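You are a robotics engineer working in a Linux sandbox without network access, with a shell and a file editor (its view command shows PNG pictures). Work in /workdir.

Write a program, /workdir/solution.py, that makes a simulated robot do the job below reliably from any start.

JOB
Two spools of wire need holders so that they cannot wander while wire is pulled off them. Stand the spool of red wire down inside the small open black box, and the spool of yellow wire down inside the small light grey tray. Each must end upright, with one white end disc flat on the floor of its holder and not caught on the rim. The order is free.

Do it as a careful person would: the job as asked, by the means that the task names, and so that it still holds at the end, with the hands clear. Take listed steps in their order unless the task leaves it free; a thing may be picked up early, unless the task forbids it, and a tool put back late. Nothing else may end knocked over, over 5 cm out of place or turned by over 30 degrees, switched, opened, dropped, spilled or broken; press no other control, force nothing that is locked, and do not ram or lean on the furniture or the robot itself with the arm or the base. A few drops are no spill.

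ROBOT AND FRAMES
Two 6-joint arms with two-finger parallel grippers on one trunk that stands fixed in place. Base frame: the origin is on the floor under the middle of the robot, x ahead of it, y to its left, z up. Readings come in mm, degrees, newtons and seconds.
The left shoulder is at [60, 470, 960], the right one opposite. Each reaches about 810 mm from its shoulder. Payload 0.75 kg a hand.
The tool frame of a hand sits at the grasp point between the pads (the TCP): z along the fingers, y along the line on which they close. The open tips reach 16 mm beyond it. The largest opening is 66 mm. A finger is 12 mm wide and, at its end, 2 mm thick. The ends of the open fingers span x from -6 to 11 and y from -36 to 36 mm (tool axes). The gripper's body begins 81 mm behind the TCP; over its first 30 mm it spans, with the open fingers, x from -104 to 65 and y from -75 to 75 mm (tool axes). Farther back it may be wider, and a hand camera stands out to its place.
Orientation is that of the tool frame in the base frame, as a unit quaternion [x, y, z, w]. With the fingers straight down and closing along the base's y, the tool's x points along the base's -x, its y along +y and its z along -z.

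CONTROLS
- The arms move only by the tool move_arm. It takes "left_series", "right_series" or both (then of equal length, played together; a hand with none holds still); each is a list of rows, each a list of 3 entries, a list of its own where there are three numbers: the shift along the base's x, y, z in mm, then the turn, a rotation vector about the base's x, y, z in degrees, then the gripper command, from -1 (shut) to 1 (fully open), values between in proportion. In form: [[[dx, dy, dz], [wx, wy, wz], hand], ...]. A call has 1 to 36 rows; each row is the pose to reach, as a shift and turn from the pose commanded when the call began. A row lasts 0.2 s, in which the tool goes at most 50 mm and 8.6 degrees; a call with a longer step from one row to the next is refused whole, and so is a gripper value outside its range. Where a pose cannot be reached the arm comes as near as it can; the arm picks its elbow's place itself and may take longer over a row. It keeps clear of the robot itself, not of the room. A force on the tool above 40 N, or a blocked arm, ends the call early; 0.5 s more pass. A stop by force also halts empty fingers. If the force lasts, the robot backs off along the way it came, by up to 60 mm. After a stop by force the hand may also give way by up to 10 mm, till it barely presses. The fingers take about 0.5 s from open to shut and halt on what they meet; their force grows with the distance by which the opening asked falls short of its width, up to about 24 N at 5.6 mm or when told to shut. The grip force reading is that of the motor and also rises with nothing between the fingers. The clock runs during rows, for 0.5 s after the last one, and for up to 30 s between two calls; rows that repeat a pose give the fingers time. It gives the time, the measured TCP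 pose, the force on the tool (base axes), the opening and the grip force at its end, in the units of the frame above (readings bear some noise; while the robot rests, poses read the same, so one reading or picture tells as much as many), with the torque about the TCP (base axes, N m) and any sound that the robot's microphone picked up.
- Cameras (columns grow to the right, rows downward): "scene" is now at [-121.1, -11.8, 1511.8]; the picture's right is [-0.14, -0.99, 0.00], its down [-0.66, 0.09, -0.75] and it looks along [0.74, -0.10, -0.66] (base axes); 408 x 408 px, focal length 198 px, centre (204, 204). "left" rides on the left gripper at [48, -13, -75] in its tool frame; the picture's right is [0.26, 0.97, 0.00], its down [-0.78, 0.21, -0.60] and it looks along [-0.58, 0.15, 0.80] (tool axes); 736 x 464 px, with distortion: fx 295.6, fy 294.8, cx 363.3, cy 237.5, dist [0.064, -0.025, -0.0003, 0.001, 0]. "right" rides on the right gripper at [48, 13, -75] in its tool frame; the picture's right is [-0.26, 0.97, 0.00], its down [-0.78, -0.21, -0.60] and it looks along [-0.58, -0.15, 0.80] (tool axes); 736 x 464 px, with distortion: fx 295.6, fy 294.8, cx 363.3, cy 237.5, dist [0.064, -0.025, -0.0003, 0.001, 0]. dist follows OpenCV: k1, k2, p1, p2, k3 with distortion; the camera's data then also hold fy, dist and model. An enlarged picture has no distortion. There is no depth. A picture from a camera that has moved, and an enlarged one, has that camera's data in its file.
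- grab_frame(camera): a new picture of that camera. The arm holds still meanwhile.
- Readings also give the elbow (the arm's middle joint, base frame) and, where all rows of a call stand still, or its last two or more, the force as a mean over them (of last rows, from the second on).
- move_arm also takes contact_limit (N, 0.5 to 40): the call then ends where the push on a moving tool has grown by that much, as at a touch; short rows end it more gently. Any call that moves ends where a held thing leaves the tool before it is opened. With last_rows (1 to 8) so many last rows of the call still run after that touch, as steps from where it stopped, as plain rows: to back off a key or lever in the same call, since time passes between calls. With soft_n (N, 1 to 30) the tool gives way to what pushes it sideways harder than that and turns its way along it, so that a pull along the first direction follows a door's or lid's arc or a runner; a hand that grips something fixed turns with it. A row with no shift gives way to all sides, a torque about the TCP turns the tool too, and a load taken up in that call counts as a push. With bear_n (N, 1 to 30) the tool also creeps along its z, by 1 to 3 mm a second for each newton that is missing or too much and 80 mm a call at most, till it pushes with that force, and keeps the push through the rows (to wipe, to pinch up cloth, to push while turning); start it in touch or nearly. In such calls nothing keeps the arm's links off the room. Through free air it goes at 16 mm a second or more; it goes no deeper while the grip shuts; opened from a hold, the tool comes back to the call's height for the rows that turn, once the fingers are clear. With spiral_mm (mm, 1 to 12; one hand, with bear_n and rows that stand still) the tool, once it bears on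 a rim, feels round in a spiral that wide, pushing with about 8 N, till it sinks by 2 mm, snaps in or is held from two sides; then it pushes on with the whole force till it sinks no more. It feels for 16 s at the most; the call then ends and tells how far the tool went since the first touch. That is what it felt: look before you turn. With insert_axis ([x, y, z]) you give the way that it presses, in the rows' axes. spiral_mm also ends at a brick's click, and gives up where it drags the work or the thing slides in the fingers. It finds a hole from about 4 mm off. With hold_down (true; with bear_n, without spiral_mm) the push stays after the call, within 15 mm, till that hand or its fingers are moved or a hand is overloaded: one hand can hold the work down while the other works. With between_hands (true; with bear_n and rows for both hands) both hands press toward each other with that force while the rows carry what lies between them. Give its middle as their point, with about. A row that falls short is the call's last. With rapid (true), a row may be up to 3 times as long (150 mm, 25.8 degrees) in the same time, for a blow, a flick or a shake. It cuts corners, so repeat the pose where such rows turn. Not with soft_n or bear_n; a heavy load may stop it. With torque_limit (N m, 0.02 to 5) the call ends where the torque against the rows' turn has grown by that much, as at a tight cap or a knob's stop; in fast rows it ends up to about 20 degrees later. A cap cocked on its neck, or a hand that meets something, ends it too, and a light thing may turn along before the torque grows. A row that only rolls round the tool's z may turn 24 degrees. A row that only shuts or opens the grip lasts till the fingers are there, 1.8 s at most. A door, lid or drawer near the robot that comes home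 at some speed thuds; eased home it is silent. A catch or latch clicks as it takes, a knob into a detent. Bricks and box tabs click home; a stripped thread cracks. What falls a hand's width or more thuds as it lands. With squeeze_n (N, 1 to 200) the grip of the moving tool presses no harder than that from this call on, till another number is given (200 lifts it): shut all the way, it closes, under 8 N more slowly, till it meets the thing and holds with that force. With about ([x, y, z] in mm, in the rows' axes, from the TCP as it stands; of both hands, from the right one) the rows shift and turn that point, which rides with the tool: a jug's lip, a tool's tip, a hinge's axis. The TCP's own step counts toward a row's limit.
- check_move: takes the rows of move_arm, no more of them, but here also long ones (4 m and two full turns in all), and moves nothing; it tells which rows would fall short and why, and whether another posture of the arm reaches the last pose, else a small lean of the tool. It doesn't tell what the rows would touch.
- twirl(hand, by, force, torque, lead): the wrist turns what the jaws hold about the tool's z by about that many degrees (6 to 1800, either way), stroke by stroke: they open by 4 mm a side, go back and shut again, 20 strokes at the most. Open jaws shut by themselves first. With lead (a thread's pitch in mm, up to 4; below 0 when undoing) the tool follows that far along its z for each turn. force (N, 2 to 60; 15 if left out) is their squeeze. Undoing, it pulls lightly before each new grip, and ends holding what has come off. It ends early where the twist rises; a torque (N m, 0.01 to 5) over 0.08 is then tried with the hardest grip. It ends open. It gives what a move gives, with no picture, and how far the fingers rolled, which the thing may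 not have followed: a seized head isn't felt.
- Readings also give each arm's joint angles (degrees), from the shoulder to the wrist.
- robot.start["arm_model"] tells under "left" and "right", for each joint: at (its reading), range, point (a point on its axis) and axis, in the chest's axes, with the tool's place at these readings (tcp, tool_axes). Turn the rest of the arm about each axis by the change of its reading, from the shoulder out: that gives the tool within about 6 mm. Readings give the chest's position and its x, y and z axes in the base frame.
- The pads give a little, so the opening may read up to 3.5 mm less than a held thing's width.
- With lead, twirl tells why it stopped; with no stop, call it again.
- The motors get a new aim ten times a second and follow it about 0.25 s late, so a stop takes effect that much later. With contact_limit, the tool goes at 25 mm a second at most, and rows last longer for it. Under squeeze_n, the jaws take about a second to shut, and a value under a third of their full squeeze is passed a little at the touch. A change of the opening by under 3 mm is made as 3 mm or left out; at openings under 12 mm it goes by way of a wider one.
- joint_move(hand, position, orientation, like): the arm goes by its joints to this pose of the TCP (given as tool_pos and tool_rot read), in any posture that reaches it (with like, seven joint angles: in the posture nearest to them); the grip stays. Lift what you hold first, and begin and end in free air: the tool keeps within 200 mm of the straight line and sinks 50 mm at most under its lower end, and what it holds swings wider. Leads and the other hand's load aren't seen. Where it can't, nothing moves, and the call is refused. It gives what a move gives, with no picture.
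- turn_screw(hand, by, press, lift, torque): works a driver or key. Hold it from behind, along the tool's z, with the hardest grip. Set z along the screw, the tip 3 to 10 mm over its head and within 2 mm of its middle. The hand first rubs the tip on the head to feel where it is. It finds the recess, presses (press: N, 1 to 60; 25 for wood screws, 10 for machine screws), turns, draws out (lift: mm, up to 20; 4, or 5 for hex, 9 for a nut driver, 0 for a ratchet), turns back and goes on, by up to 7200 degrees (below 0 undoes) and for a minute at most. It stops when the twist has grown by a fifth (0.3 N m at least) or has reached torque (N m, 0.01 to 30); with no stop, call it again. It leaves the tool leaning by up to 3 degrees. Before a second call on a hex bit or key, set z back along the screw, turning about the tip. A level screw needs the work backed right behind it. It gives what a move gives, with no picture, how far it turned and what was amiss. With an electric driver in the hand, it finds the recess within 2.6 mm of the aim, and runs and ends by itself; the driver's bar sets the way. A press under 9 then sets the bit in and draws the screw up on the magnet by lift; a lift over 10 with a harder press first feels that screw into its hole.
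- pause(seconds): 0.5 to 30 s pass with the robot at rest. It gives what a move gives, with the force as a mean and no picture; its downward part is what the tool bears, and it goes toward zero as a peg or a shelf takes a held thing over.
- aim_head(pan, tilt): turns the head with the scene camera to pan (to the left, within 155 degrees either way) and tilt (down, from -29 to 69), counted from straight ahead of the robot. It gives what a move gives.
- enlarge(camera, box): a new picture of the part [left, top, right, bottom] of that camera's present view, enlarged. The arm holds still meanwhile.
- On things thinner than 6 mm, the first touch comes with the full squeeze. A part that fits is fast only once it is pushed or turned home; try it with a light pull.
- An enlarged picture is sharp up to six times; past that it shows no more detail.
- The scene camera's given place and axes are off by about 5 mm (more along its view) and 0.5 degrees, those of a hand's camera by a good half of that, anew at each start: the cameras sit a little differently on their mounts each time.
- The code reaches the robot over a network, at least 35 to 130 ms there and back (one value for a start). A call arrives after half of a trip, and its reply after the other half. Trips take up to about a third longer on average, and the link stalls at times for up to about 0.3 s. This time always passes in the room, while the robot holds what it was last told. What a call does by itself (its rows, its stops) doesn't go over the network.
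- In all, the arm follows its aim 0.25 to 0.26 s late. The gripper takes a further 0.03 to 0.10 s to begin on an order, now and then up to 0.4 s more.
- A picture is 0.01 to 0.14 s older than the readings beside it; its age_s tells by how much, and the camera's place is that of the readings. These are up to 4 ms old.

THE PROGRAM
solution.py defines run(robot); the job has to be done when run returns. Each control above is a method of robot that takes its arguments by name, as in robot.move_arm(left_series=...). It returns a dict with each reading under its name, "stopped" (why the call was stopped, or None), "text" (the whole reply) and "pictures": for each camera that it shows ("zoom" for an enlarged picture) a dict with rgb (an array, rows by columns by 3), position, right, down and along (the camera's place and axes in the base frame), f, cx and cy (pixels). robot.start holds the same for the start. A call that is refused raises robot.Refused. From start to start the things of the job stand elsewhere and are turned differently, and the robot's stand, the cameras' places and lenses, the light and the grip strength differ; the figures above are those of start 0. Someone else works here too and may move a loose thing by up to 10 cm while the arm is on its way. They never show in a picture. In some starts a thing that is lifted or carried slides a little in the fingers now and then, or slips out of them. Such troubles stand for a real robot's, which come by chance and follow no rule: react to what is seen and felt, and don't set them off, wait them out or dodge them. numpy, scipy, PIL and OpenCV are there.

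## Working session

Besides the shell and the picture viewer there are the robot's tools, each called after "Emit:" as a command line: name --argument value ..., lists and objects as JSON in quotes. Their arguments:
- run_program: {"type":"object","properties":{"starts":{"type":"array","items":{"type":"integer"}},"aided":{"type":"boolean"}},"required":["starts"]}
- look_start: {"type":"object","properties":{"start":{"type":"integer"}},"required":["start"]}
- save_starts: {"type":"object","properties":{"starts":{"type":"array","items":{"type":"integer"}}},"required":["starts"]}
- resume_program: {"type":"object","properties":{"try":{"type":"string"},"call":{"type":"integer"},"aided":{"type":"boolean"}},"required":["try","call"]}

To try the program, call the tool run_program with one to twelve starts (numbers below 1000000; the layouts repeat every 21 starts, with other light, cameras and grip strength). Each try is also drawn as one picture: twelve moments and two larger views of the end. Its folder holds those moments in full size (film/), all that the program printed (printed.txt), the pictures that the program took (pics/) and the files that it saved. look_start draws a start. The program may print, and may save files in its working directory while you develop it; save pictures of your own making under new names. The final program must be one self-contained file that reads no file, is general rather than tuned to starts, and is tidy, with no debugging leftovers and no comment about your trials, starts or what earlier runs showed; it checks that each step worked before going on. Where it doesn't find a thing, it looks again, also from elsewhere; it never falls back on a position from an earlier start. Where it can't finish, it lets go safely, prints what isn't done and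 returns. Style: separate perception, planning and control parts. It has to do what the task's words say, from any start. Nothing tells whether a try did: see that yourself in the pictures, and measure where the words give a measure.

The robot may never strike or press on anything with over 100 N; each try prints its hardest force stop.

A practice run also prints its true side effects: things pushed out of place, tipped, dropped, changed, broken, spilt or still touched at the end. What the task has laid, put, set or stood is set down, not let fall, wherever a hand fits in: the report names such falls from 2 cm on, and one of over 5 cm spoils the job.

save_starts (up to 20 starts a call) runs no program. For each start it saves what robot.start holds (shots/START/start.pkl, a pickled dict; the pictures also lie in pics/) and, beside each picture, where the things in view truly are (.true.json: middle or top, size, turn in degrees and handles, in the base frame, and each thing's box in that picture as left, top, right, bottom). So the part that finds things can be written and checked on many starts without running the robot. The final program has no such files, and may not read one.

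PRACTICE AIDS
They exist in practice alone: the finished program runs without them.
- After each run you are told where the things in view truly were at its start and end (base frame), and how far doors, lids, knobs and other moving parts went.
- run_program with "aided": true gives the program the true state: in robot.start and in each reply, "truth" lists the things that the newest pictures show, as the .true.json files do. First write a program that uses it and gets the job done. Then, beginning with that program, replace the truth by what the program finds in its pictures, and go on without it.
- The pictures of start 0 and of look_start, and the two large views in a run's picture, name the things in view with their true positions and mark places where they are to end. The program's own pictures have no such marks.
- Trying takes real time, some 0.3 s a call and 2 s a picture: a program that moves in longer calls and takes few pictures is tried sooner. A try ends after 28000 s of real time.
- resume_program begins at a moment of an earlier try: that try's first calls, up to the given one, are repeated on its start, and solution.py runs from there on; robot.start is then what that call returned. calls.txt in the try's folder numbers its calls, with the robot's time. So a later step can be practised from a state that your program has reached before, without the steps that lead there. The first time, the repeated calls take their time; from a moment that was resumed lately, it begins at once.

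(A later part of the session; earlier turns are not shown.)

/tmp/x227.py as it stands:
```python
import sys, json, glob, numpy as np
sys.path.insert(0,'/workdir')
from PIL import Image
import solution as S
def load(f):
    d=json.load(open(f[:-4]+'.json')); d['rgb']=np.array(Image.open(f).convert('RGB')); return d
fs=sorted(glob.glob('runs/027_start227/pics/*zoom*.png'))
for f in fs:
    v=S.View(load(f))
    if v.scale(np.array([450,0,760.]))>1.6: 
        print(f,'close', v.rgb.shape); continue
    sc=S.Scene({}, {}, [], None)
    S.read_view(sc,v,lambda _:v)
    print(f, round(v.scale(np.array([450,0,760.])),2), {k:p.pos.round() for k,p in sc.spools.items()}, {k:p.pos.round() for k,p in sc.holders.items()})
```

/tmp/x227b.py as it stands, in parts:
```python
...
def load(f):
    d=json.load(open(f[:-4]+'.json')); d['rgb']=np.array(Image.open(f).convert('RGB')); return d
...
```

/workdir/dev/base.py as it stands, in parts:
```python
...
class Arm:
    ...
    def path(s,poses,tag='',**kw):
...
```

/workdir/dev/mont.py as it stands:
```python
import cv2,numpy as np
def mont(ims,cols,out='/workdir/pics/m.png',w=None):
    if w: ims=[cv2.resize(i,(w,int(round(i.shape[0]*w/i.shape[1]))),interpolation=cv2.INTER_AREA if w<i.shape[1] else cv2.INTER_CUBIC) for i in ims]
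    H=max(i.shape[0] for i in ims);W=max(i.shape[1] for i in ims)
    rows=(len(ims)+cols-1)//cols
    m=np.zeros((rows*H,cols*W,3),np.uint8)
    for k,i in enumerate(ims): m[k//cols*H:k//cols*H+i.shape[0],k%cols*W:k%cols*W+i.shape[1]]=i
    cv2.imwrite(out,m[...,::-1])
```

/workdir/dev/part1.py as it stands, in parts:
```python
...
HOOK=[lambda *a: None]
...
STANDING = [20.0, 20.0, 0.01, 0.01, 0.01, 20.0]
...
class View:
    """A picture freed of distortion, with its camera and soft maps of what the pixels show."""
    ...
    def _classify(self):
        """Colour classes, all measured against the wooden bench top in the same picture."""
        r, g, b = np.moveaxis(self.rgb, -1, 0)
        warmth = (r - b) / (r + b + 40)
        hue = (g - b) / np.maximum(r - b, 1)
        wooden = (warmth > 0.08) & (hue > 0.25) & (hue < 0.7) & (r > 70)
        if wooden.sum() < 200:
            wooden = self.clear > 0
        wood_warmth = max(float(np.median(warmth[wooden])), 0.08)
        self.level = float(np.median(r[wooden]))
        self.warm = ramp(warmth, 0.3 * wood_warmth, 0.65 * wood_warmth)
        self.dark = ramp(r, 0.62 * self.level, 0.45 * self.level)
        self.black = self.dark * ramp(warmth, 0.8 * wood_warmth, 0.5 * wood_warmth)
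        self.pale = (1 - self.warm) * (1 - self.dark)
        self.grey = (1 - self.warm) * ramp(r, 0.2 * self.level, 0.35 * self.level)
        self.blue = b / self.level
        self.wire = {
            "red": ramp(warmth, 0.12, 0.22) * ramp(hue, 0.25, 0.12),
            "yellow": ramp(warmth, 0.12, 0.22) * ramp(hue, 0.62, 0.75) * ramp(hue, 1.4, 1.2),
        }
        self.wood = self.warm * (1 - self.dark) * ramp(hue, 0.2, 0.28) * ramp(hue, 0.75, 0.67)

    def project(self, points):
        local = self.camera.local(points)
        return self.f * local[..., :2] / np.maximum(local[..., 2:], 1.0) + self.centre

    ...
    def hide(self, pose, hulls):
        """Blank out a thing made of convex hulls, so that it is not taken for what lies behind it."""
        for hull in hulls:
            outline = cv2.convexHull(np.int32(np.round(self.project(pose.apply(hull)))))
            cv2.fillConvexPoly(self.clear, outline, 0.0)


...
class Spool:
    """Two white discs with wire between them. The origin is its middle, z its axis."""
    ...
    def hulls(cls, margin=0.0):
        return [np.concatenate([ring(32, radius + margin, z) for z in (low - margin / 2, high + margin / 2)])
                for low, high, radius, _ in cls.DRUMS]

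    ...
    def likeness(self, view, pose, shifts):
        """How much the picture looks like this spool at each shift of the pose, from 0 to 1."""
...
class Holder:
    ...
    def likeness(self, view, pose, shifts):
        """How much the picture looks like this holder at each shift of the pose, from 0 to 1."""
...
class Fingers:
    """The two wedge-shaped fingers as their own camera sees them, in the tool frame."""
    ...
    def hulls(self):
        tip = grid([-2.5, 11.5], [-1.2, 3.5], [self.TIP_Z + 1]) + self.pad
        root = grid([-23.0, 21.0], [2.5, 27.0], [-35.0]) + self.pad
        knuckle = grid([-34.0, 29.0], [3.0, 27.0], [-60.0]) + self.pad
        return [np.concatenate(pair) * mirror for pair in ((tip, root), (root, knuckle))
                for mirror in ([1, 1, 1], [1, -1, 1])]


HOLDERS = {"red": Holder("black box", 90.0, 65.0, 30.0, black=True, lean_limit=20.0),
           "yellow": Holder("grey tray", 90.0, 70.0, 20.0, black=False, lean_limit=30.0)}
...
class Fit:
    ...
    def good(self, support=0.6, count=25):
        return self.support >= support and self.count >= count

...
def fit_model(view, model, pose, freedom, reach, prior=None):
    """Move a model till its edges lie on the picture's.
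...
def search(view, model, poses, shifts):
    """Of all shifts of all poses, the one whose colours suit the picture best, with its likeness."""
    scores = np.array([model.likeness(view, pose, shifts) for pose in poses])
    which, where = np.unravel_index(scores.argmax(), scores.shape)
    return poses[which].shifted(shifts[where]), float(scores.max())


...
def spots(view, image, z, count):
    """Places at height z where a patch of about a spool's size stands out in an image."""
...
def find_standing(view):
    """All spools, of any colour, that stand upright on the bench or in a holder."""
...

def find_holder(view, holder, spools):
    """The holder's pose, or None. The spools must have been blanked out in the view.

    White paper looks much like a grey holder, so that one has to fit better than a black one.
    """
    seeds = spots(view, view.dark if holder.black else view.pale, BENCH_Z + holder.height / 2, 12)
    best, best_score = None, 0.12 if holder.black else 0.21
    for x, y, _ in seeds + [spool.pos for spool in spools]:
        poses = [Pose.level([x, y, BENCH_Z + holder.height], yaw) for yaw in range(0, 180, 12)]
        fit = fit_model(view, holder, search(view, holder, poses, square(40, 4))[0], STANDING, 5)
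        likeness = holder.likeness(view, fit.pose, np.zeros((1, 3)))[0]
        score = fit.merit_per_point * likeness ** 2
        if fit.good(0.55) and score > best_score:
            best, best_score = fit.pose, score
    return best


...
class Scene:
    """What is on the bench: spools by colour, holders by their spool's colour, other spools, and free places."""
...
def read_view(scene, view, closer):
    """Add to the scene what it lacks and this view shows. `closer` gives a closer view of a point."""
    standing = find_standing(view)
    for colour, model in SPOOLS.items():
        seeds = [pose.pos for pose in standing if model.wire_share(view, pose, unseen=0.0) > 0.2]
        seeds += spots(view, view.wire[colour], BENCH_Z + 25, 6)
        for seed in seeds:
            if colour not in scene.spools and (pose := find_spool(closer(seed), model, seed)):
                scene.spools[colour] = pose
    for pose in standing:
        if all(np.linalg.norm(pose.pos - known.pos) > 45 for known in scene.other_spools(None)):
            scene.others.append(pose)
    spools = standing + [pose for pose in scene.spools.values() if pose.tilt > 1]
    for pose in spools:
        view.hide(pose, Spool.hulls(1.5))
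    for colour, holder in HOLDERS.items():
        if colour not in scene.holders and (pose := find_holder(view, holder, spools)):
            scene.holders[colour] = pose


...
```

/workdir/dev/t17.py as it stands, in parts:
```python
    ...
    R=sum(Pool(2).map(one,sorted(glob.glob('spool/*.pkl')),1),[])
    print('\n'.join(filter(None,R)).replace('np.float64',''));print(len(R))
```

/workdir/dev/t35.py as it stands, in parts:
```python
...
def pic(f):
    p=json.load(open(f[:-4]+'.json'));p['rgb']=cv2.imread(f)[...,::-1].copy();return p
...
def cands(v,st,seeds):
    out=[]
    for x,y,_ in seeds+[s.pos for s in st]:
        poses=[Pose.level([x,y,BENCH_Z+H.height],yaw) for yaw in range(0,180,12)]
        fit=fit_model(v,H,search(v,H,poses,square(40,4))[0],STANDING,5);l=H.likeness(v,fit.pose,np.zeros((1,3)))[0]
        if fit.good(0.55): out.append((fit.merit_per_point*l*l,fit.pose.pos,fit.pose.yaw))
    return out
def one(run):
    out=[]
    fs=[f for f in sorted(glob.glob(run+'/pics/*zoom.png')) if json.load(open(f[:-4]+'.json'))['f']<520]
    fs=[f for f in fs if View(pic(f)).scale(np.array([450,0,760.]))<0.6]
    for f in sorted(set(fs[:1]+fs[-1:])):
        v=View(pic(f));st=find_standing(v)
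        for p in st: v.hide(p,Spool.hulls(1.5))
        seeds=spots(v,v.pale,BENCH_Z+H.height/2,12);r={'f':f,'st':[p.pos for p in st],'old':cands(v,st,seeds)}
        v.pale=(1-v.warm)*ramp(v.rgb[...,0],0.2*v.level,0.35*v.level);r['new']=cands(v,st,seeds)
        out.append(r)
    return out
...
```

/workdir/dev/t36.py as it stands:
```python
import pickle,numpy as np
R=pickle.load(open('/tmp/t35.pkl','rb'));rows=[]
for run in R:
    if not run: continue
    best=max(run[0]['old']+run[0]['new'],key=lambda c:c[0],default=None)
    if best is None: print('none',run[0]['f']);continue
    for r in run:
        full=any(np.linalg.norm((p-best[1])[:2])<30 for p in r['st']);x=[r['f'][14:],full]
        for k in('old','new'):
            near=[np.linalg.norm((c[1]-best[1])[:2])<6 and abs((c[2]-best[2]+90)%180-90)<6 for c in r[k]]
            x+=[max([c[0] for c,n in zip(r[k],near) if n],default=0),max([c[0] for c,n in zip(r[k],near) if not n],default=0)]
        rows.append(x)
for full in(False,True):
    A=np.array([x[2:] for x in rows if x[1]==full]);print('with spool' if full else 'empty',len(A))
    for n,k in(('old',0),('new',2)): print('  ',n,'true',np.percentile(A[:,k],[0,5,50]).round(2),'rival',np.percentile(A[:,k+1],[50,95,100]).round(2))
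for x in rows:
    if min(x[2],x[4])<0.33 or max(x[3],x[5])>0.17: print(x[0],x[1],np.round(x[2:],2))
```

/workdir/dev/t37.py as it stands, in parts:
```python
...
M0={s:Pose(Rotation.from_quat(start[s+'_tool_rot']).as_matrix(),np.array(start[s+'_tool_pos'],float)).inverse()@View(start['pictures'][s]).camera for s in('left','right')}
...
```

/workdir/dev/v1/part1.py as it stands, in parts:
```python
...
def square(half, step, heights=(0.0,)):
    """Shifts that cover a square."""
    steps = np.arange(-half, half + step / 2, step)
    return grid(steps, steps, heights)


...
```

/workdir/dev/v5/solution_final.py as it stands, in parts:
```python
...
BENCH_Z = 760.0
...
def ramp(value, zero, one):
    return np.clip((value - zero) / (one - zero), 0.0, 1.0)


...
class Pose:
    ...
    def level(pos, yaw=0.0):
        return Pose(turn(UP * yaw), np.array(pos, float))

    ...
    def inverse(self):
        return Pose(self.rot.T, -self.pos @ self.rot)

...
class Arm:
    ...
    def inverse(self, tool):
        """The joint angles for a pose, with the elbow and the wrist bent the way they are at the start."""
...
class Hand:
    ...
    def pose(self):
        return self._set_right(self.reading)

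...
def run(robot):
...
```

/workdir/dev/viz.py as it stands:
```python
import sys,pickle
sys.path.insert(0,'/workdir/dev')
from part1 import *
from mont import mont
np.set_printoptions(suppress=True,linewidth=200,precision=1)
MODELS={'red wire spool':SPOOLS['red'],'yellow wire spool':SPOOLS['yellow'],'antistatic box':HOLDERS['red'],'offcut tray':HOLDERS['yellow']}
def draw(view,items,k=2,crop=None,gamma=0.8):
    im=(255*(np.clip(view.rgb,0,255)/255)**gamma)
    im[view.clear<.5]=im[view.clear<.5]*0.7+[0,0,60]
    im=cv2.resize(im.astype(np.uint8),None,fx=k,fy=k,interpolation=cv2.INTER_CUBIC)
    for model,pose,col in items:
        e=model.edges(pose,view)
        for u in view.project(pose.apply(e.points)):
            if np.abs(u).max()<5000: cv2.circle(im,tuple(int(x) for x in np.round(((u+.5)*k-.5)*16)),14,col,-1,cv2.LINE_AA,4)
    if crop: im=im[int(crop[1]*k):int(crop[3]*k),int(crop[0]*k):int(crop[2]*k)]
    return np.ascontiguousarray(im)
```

```bash
cd /workdir/dev; python3 - <<'E'
s=open('part1.py').read()
s=s.replace("""        self.grey = (1 - self.warm) * ramp(r, 0.2 * self.level, 0.35 * self.level)
""","""        self.grey = (1 - self.warm) * ramp(r / self.level, 0.2, 0.35) * ramp(wood_warmth - warmth, 0.46, 0.38)
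""")
open('part1.py','w').write(s)
s=open('t35.py').read()
s=s.replace("""'old':cands(v,st,seeds)}
        v.pale=(1-v.warm)*ramp(v.rgb[...,0],0.2*v.level,0.35*v.level);r['new']=cands(v,st,seeds)""","""'new':cands(v,st,seeds)}
        v.grey=v.pale;r['old']=cands(v,st,seeds)""")
open('t35.py','w').write(s)
E
OMP_NUM_THREADS=1 timeout 575 python3 t37.py | head -26
```

```text
115
rival 027_start227/pics/093_left.png new 0.18 old 0.17 [720.7 378.4 780. ]
rival 012_start44/pics/015_left.png new 0.16 old 0.16 [498.5 266.5 780. ]
rival 014_start44/pics/015_left.png new 0.16 old 0.16 [498.9 266.9 780. ]
rival 011_start47/pics/071_left.png new 0.16 old 0.16 [545.9 285.5 780. ]
rival 011_start27/pics/121_left.png new 0.15 old 0.15 [526.  307.6 780. ]
rival 014_start44/pics/010_zoom.png new 0.15 old 0.07 [ 711.8 -243.7  780. ]
rival 012_start44/pics/010_zoom.png new 0.15 old 0.07 [ 711.8 -243.7  780. ]
rival 011_start27/pics/106_zoom.png new 0.14 old 0.12 [ 705.  -237.8  780. ]
rival 011_start27/pics/059_zoom.png new 0.13 old 0.12 [ 704.9 -237.8  780. ]
rival 025_start128/pics/015_left.png new 0.13 old 0.13 [500.9 269.  780. ]
rival 025_start128/pics/007_zoom.png new 0.12 old 0.12 [510.2 281.6 780. ]
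rival 025_start146/pics/254_zoom.png new 0.12 old 0.09 [518.6 120.9 780. ]
rival 025_start140/pics/007_zoom.png new 0.12 old 0.12 [521.7 279.5 780. ]
rival 025_start128/pics/009_zoom.png new 0.12 old 0.08 [ 708.3 -222.   780. ]
true 011_start27/pics/125_right.png new 0.21 old 0.18
true 025_start128/pics/009_zoom.png new 0.25 old 0.25
true 025_start128/pics/012_zoom.png new 0.28 old 0.27
true 011_start27/pics/127_right.png new 0.29 old 0.26
true 025_start140/pics/018_left.png new 0.30 old 0.29
true 014_start44/pics/009_zoom.png new 0.30 old 0.27
true 012_start44/pics/009_zoom.png new 0.31 old 0.28
true 027_start227/pics/082_zoom.png new 0.34 old 0.16
true 027_start227/pics/097_right.png new 0.36 old 0.21
true 025_start146/pics/165_zoom.png new 0.43 old 0.20
true 017_start85/pics/064_zoom.png new 0.43 old 0.41
```

```bash
cd /workdir/dev; OMP_NUM_THREADS=1 timeout 570 python3 t35.py; python3 t36.py | head -6
```

```text
empty 84
   old true [0.35 0.52 0.64] rival [0.04 0.08 0.1 ]
   new true [0.44 0.57 0.69] rival [0.05 0.08 0.1 ]
with spool 60
   old true [0.   0.25 0.37] rival [0.03 0.07 0.08]
   new true [0.33 0.39 0.57] rival [0.09 0.14 0.17]
```

```bash
cd /workdir/dev; sed -i 's/best, best_score = None, 0.12 if holder.black else 0.21/best, best_score = None, 0.12 if holder.black else 0.23/' part1.py; cat > t39.py <<'E'
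"""offline: the black box's score and its rivals' in overviews and further views"""
from viz import *
import json,cv2,glob,sys
from multiprocessing import Pool
from t35 import pic
from t37 import M0
H=HOLDERS['red']
def cands(v,st):
    out=[]
    for x,y,_ in spots(v,v.dark,BENCH_Z+H.height/2,12)+[s.pos for s in st]:
        poses=[Pose.level([x,y,BENCH_Z+H.height],yaw) for yaw in range(0,180,12)]
        fit=fit_model(v,H,search(v,H,poses,square(40,4))[0],STANDING,5);l=H.likeness(v,fit.pose,np.zeros((1,3)))[0]
        if fit.good(0.55): out.append((fit.merit_per_point*l*l,fit.pose.pos,fit.pose.yaw))
    return out
def one(run):
    out=[];box=None;fs=[]
    for f in sorted(glob.glob(run+'/pics/*.png'))[3:]:
        s=f.split('_')[-1][:-4];j=json.load(open(f[:-4]+'.json'))
        if s=='zoom':
            sc=j['f']/((np.array([450,0,760.])-j['position'])@j['along'])
            if sc<0.6: fs.append((f,'over'))
            elif 0.68<sc<0.95: fs.append((f,'mid'))
        elif s!='scene' and j['position'][2]>985: fs.append((f,s))
    ov=[f for f,k in fs if k=='over']
    for f,k in fs:
        if k=='over' and f not in(ov[0],ov[-1]): continue
        v=View(pic(f))
        if k in M0:
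            t=v.camera@M0[k].inverse()
            if not 925<t.pos[2]<955: continue
            v.hide(t,Fingers(66).hulls())
        st=find_standing(v)
        for p in st: v.hide(p,Spool.hulls(1.5))
        c=cands(v,st)
        if box is None:
            if not c: continue
            box=max(c,key=lambda a:a[0])[1]
        near=[np.linalg.norm((a[1]-box)[:2])<45 for a in c]
        w=max([a for a,n in zip(c,near) if not n],key=lambda a:a[0],default=(0,None))
        out.append((f[14:],k,max([a[0] for a,n in zip(c,near) if n],default=0),w[0],w[1]))
    return out
if __name__=='__main__':
    runs=[r for r in sorted(glob.glob('/workdir/runs/*')) if int(r.split('/')[-1][:3])>=14]
    with Pool(2) as P: R=sum(P.map(one,runs,1),[])
    pickle.dump(R,open('/tmp/t39.pkl','wb'));print(len(R))
    for x in sorted(R,key=lambda x:-x[3])[:14]: print('rival',x[0],x[1],'%.2f (true %.2f)'%(x[3],x[2]),x[4])
    for x in sorted([x for x in R if x[1]=='over'],key=lambda x:x[2])[:10]: print('true',x[0],'%.2f rival %.2f'%(x[2],x[3]))
E
OMP_NUM_THREADS=1 timeout 575 python3 t39.py
```

```text
217
rival 021_start73/pics/006_zoom.png over 0.20 (true 0.73) [709.6 447.8 790. ]
rival 021_start73/pics/070_zoom.png over 0.20 (true 0.54) [709.7 447.7 790. ]
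rival 018_start88/pics/006_zoom.png over 0.19 (true 0.48) [705.5 409.7 790. ]
rival 018_start88/pics/098_zoom.png over 0.19 (true 0.49) [705.4 409.6 790. ]
rival 014_start44/pics/006_zoom.png over 0.18 (true 0.76) [737.9 433.1 790. ]
rival 027_start224/pics/070_zoom.png over 0.18 (true 0.58) [730.6 435.  790. ]
rival 014_start44/pics/095_zoom.png over 0.18 (true 0.63) [737.8 433.  790. ]
rival 027_start222/pics/070_zoom.png over 0.18 (true 0.65) [719.6 428.  790. ]
rival 027_start222/pics/006_zoom.png over 0.18 (true 0.78) [719.7 428.  790. ]
rival 021_start69/pics/167_zoom.png over 0.18 (true 0.54) [716.3 423.7 790. ]
rival 027_start224/pics/006_zoom.png over 0.18 (true 0.73) [730.5 434.9 790. ]
rival 015_start48/pics/213_zoom.png over 0.18 (true 0.54) [716.6 424.4 790. ]
rival 021_start94/pics/006_zoom.png over 0.18 (true 0.75) [733.7 455.9 790. ]
rival 021_start69/pics/006_zoom.png over 0.17 (true 0.71) [716.3 423.7 790. ]
true 021_start72/pics/135_zoom.png 0.15 rival 0.00
true 017_start92/pics/120_zoom.png 0.18 rival 0.02
true 015_start68/pics/072_zoom.png 0.19 rival 0.02
true 022_start106/pics/073_zoom.png 0.19 rival 0.07
true 024_start20/pics/144_zoom.png 0.20 rival 0.09
true 023_start13/pics/070_zoom.png 0.23 rival 0.13
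true 017_start93/pics/106_zoom.png 0.24 rival 0.06
true 014_start43/pics/116_zoom.png 0.24 rival 0.10
true 015_start71/pics/072_zoom.png 0.24 rival 0.03
true 015_start70/pics/073_zoom.png 0.26 rival 0.04
```

```bash
cd /workdir/dev; cat > t40.py <<'E'
from viz import *
import cv2
from t35 import pic
H=HOLDERS['red'];R=pickle.load(open('/tmp/t39.pkl','rb'));ims=[]
low=sorted([x for x in R if x[1]=='over'],key=lambda x:x[2])[:6];riv=sorted(R,key=lambda x:-x[3])[:6:2]
for x in low+riv:
    v=View(pic('/workdir/runs/'+x[0]));st=find_standing(v)
    for p in st: v.hide(p,Spool.hulls(1.5))
    log=[];HOOK[0]=lambda *a:log.append(a);p=find_holder(v,H,st)
    place=p.pos if x in low else x[4]
    f,l=max([(a[1],a[2]) for a in log if np.linalg.norm(a[1].pose.pos-place)<10],key=lambda a:a[0].merit_per_point*a[1]**2)
    print(x[0],'like %.2f mpp %.2f sup %.2f n %d level %.0f'%(l,f.merit_per_point,f.support,f.count,v.level))
    u=v.project(place).astype(int);c=(max(u[0]-33,0),u[1]-30,max(u[0]-33,0)+66,u[1]+36)
    a=draw(v,[],k=3,crop=c,gamma=1);rgb=v.rgb;v.rgb=255*np.stack([v.dark,v.black,v.black],-1);b=draw(v,[(H,f.pose,(0,255,0))],k=3,crop=c,gamma=1)
    ims.append(np.vstack([a,b]))
cv2.imwrite('/tmp/low.png',np.hstack(ims)[...,::-1])
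E
python3 t40.py
```

```text
Traceback (most recent call last):
  File "/workdir/dev/t40.py", line 11, in <module>
    f,l=max([(a[1],a[2]) for a in log if np.linalg.norm(a[1].pose.pos-place)<10],key=lambda a:a[0].merit_per_point*a[1]**2)
        ~~~^^^^^^^^^^^^^^^^^^^^^^^^^^^^^^^^^^^^^^^^^^^^^^^^^^^^^^^^^^^^^^^^^^^^^^^^^^^^^^^^^^^^^^^^^^^^^^^^^^^^^^^^^^^^^^^^
ValueError: max() iterable argument is empty
```

View /tmp/low.png

```text
The path /tmp/low.png does not exist. Please provide a valid path.
```

```bash
cd /workdir/dev; grep -n "note(" part1.py; python3 - <<'E'
s=open('t40.py').read()
s=s.replace("log=[];HOOK[0]=lambda *a:log.append(a);p=find_holder(v,H,st)","""p=find_holder(v,H,st);log=[]
    for X,Y,_ in spots(v,v.dark,BENCH_Z+H.height/2,12)+[s.pos for s in st]:
        poses=[Pose.level([X,Y,BENCH_Z+H.height],yaw) for yaw in range(0,180,12)]
        fit=fit_model(v,H,search(v,H,poses,square(40,4))[0],STANDING,5);log.append((0,fit,H.likeness(v,fit.pose,np.zeros((1,3)))[0]))""")
s=s.replace("place=p.pos if x in low else x[4]","place=p.pos if x[0] in [y[0] for y in low] else x[4]")
open('t40.py','w').write(s)
E
python3 t40.py
```

```text
2:def note(*a): HOOK[0](*a)
468:    note('spool', view, model, fit, pose)
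469:    note('  likeness', likeness, 'wire', model.wire_share(view, fit.pose), 'tilt', fit.pose.tilt, 'around', model.wire_share(view, fit.pose, Spool.NOTHING))
556:        note('search', [(round(f.support, 2), round(f.merit)) for f in fits])
558:    note('fit', view, model, fit, pose)
571:    note('held', view, model, fit, pose)
590:    note('fit', view, holder, fit, level)
021_start72/pics/135_zoom.png like 0.70 mpp 0.32 sup 0.65 n 71 level 177
017_start92/pics/120_zoom.png like 0.70 mpp 0.37 sup 0.76 n 89 level 165
015_start68/pics/072_zoom.png like 0.68 mpp 0.40 sup 0.73 n 77 level 188
022_start106/pics/073_zoom.png like 0.66 mpp 0.44 sup 0.78 n 86 level 168
024_start20/pics/144_zoom.png like 0.71 mpp 0.40 sup 0.75 n 84 level 199
023_start13/pics/070_zoom.png like 0.78 mpp 0.38 sup 0.76 n 91 level 150
021_start73/pics/006_zoom.png like 0.62 mpp 0.52 sup 0.81 n 95 level 191
018_start88/pics/006_zoom.png like 0.65 mpp 0.44 sup 0.70 n 97 level 165
014_start44/pics/006_zoom.png like 0.64 mpp 0.46 sup 0.70 n 97 level 169
```

View /tmp/low.png

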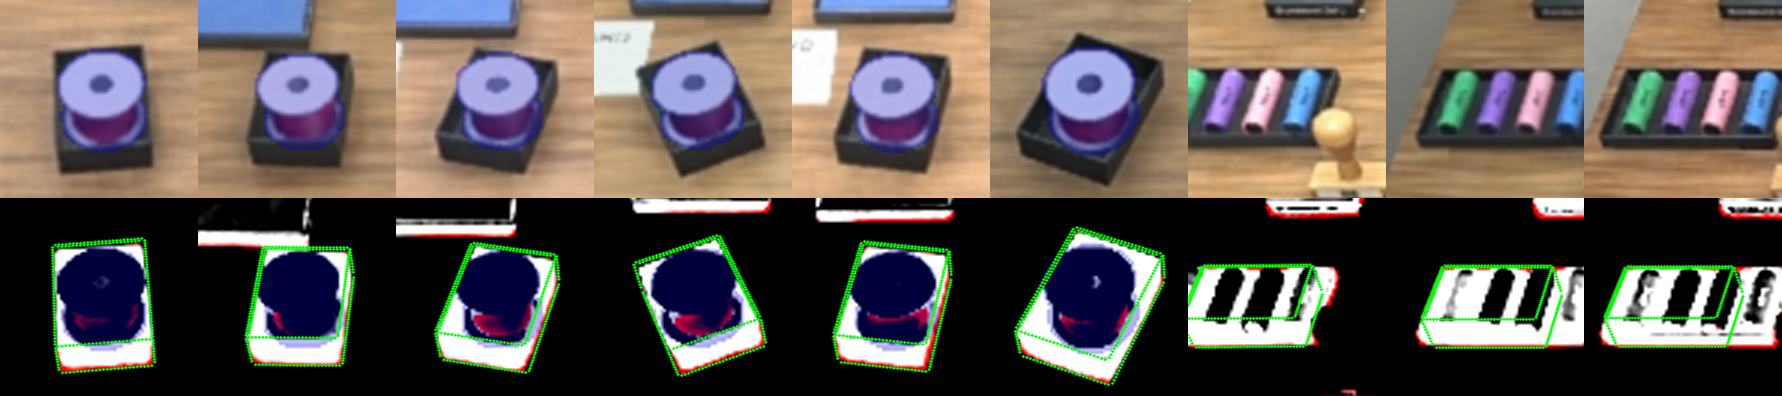

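```bash
cd /workdir/dev; cat > t41.py <<'E'
"""offline: all holder candidates in all survey views"""
from viz import *
import json,cv2,glob,sys,os,part1
from multiprocessing import Pool
from t35 import pic
from t37 import M0
os.makedirs('/tmp/hc',exist_ok=True)
def cands(v,H,st):
    out=[]
    for x,y,_ in spots(v,v.dark if H.black else v.pale,BENCH_Z+H.height/2,12)+[s.pos for s in st]:
        poses=[Pose.level([x,y,BENCH_Z+H.height],yaw) for yaw in range(0,180,12)]
        fit=fit_model(v,H,search(v,H,poses,square(40,4))[0],STANDING,5);l=H.likeness(v,fit.pose,np.zeros((1,3)))[0]
        if fit.good(0.55): out.append((fit.merit_per_point*l*l,fit.pose.pos,fit.pose.yaw))
    return out
def one(run):
    out=[];fs=[]
    for f in sorted(glob.glob(run+'/pics/*.png'))[3:]:
        s=f.split('_')[-1][:-4];j=json.load(open(f[:-4]+'.json'))
        if s=='zoom':
            sc=j['f']/((np.array([450,0,760.])-j['position'])@j['along'])
            fs.append((f,'over' if sc<0.6 else 'mid' if 0.68<sc<0.95 else 'close'))
        elif s!='scene' and j['position'][2]>985: fs.append((f,s))
    scene=None
    for i,(f,k) in enumerate(fs):
        if k=='close': continue
        v=View(pic(f))
        if k in M0:
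            t=v.camera@M0[k].inverse()
            if not 925<t.pos[2]<955: continue
            v.hide(t,Fingers(66).hulls())
        if k=='over': scene=Scene({}, {}, [], None)
        if scene is None: continue
        close=[]
        for g,kk in fs[i+1:]:
            if kk!='close': break
            close.append(View(pic(g)))
        if k=='over' and not close: continue
        def closer(seed):
            c=min(close,key=lambda c:np.linalg.norm(c.project(seed)-204),default=v)
            return c if np.linalg.norm(c.project(seed)-204)<120 else v
        r={'f':f[14:],'kind':k}
        def fh(view,holder,spools,*a): r['red' if holder.black else 'yellow']=cands(view,holder,spools)
        part1.find_holder=fh
        part1.read_view(scene,v,closer);r['spools']=dict(scene.spools);out.append(r)
    pickle.dump(out,open('/tmp/hc/'+run.split('/')[-1]+'.pkl','wb'))
if __name__=='__main__':
    runs=[r for r in sorted(glob.glob('/workdir/runs/*')) if int(r.split('/')[-1][:3])>=10]
    with Pool(2) as P: P.map(one,runs[::-1],1)
E
OMP_NUM_THREADS=1 python3 t41.py; ls /tmp/hc | wc -l
```

```text
Still running in the background as job /tmp/bash_jobs.1000/621d52e237d8 (pid 7705).
```

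```bash
ls /tmp/hc | wc -l; cd /workdir/dev; cat > t42.py <<'E'
import pickle,glob,sys,numpy as np
sys.path.insert(0,'/workdir/dev');import part1
np.set_printoptions(suppress=True,precision=2,linewidth=200)
for col in('red','yellow'):
    rows=[]
    for pk in sorted(glob.glob('/tmp/hc/*.pkl')):
        R=pickle.load(open(pk,'rb'))
        if not R or not R[0][col]: continue
        true=max(R[0][col],key=lambda c:c[0])
        for r in R:
            sp=r['spools'].get(col)
            C=[(c[0],sp is not None and np.linalg.norm((sp.pos-c[1])[:2])<45,np.linalg.norm((c[1]-true[1])[:2])<(45 if r['kind'] in('left','right') else 25),c[1]) for c in r[col]]
            for t in(True,False):
                for fl in(True,False):
                    k=[c for c in C if c[2]==t and c[1]==fl]
                    if k: rows.append((t,fl,r['kind'],*max(k,key=lambda c:c[0])[::3],r['f']))
            if r['kind']=='over' and not any(c[2] for c in C): print(col,'no true candidate',r['f'],[(round(c[0],2),c[3]) for c in C if c[0]>.2])
    print(col)
    for fl in(False,True):
        T=sorted([x for x in rows if x[0] and x[1]==fl and x[2]=='over'],key=lambda x:x[3]);W=sorted([x for x in rows if not x[0] and x[1]==fl],key=lambda x:-x[3])
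        print(' filled' if fl else ' empty',len(T),'true low',[(round(x[3],2),x[5]) for x in T[:4]])
        for x in W[:6]: print('     rival %.2f'%x[3],x[4],x[5])
E

```

```text
82
```

```bash
cd /workdir/dev; python3 t42.py | sed 's/np.float64//g' | cut -c1-260
```

```text
red
 empty 242 true low [((0.23), '025_start146/pics/140_zoom.png'), ((0.24), '025_start146/pics/123_zoom.png'), ((0.24), '025_start146/pics/063_zoom.png'), ((0.31), '017_start92/pics/033_zoom.png')]
     rival 0.20 [709.6 447.8 790. ] 021_start73/pics/006_zoom.png
     rival 0.20 [709.66 447.71 790.  ] 021_start73/pics/070_zoom.png
     rival 0.19 [705.41 409.59 790.  ] 018_start88/pics/094_zoom.png
     rival 0.19 [705.49 409.63 790.  ] 018_start88/pics/033_zoom.png
     rival 0.19 [709.68 447.62 790.  ] 021_start73/pics/038_zoom.png
     rival 0.19 [705.5  409.67 790.  ] 018_start88/pics/006_zoom.png
 filled 153 true low [((0.15), '021_start72/pics/135_zoom.png'), ((0.18), '017_start92/pics/120_zoom.png'), ((0.18), '017_start92/pics/116_zoom.png'), ((0.19), '015_start68/pics/072_zoom.png')]
yellow
 empty 292 true low [((0.41), '025_start146/pics/034_zoom.png'), ((0.42), '025_start146/pics/063_zoom.png'), ((0.44), '027_start225/pics/038_zoom.png'), ((0.44), '025_start146/pics/006_zoom.png')]
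     rival 0.21 [558.52 255.72 780.  ] 011_start47/pics/042_zoom.png
     rival 0.18 [720.68 378.41 780.  ] 027_start227/pics/093_left.png
     rival 0.17 [452.37  32.29 780.  ] 023_start15/pics/075_zoom.png
     rival 0.17 [452.41  32.3  780.  ] 023_start15/pics/043_zoom.png
     rival 0.16 [498.48 266.49 780.  ] 012_start44/pics/015_left.png
     rival 0.16 [498.9  266.87 780.  ] 014_start44/pics/015_left.png
 filled 103 true low [((0.33), '027_start225/pics/070_zoom.png'), ((0.37), '027_start227/pics/075_zoom.png'), ((0.39), '025_start146/pics/123_zoom.png'), ((0.39), '025_start146/pics/251_zoom.png')]
```

```bash
cd /workdir/dev; python3 - <<'E'
s=open('part1.py').read()
old_head='''def find_holder(view, holder, spools):
    """The holder's pose, or None. The spools must have been blanked out in the view.

    White paper looks much like a grey holder, so that one has to fit better than a black one.
    """
'''
new_head='''def find_holder(view, holder, spools, own_spool):
    """The holder's pose, or None. The spools must have been blanked out in the view.

    Its own spool inside speaks for a holder, which makes up for the edges that the spool hides.
    """
'''
assert old_head in s;s=s.replace(old_head,new_head)
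s=s.replace("best, best_score = None, 0.12 if holder.black else 0.23","best, best_score = None, 0.22")
old="        score = fit.merit_per_point * likeness ** 2\n"
assert old in s
s=s.replace(old,"""        filled = own_spool is not None and np.linalg.norm((own_spool.pos - fit.pose.pos)[:2]) < 45
        score = fit.merit_per_point * likeness ** 2 * (2 if filled else 1)
""")
old="(pose := find_holder(view, holder, spools)):"
assert old in s
s=s.replace(old,"(pose := find_holder(view, holder, spools, scene.spools.get(colour))):")
open('part1.py','w').write(s)
E
cd ..; python3 dev/build.py; diff solution.py dev/v5/solution_final.py; mkdir -p dev/v6; cp dev/part?.py solution.py dev/v6/; python3 /tmp/x227.py | tail -9
```

```text
/workdir/solution.py 1470 lines; longest 117
175d174
<         self.grey = (1 - self.warm) * ramp(r / self.level, 0.2, 0.35) * ramp(wood_warmth - warmth, 0.46, 0.38)
397c396
<         own = view.dark if self.black else view.grey
---
>         own = view.dark if self.black else view.pale
607c606
< def find_holder(view, holder, spools, own_spool):
---
> def find_holder(view, holder, spools):
610c609
<     Its own spool inside speaks for a holder, which makes up for the edges that the spool hides.
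---
>     White paper looks much like a grey holder, so that one has to fit better than a black one.
613c612
<     best, best_score = None, 0.22
---
>     best, best_score = None, 0.12 if holder.black else 0.21
618,619c617
<         filled = own_spool is not None and np.linalg.norm((own_spool.pos - fit.pose.pos)[:2]) < 45
<         score = fit.merit_per_point * likeness ** 2 * (2 if filled else 1)
---
>         score = fit.merit_per_point * likeness ** 2
665c663
<         if colour not in scene.holders and (pose := find_holder(view, holder, spools, scene.spools.get(colour))):
---
>         if colour not in scene.holders and (pose := find_holder(view, holder, spools)):
runs/027_start227/pics/075_zoom.png 0.47 {'red': array([497.,  82., 779.]), 'yellow': array([ 435., -222.,  779.])} {'red': array([494.,  81., 790.]), 'yellow': array([ 434., -223.,  780.])}
runs/027_start227/pics/076_zoom.png 1.33 {'red': array([497.,  82., 779.])} {'red': array([494.,  81., 790.])}
runs/027_start227/pics/077_zoom.png 1.28 {'yellow': array([ 436., -222.,  779.])} {'yellow': array([ 433., -223.,  780.])}
runs/027_start227/pics/078_zoom.png 0.75 {'red': array([497.,  81., 779.]), 'yellow': array([ 436., -222.,  779.])} {'red': array([494.,  81., 790.]), 'yellow': array([ 434., -223.,  780.])}
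runs/027_start227/pics/079_zoom.png 0.75 {'red': array([497.,  82., 779.])} {'red': array([494.,  82., 790.])}
runs/027_start227/pics/081_zoom.png 0.75 {'yellow': array([ 436., -222.,  779.])} {'yellow': array([ 434., -223.,  780.])}
runs/027_start227/pics/082_zoom.png 0.87 {'red': array([497.,  81., 779.]), 'yellow': array([ 436., -221.,  779.])} {'red': array([494.,  81., 790.]), 'yellow': array([ 434., -222.,  780.])}
runs/027_start227/pics/083_zoom.png 0.87 {'red': array([497.,  82., 779.])} {'red': array([494.,  82., 790.])}
runs/027_start227/pics/084_zoom.png 0.87 {'yellow': array([ 436., -222.,  779.])} {'yellow': array([ 434., -223.,  780.])}
```

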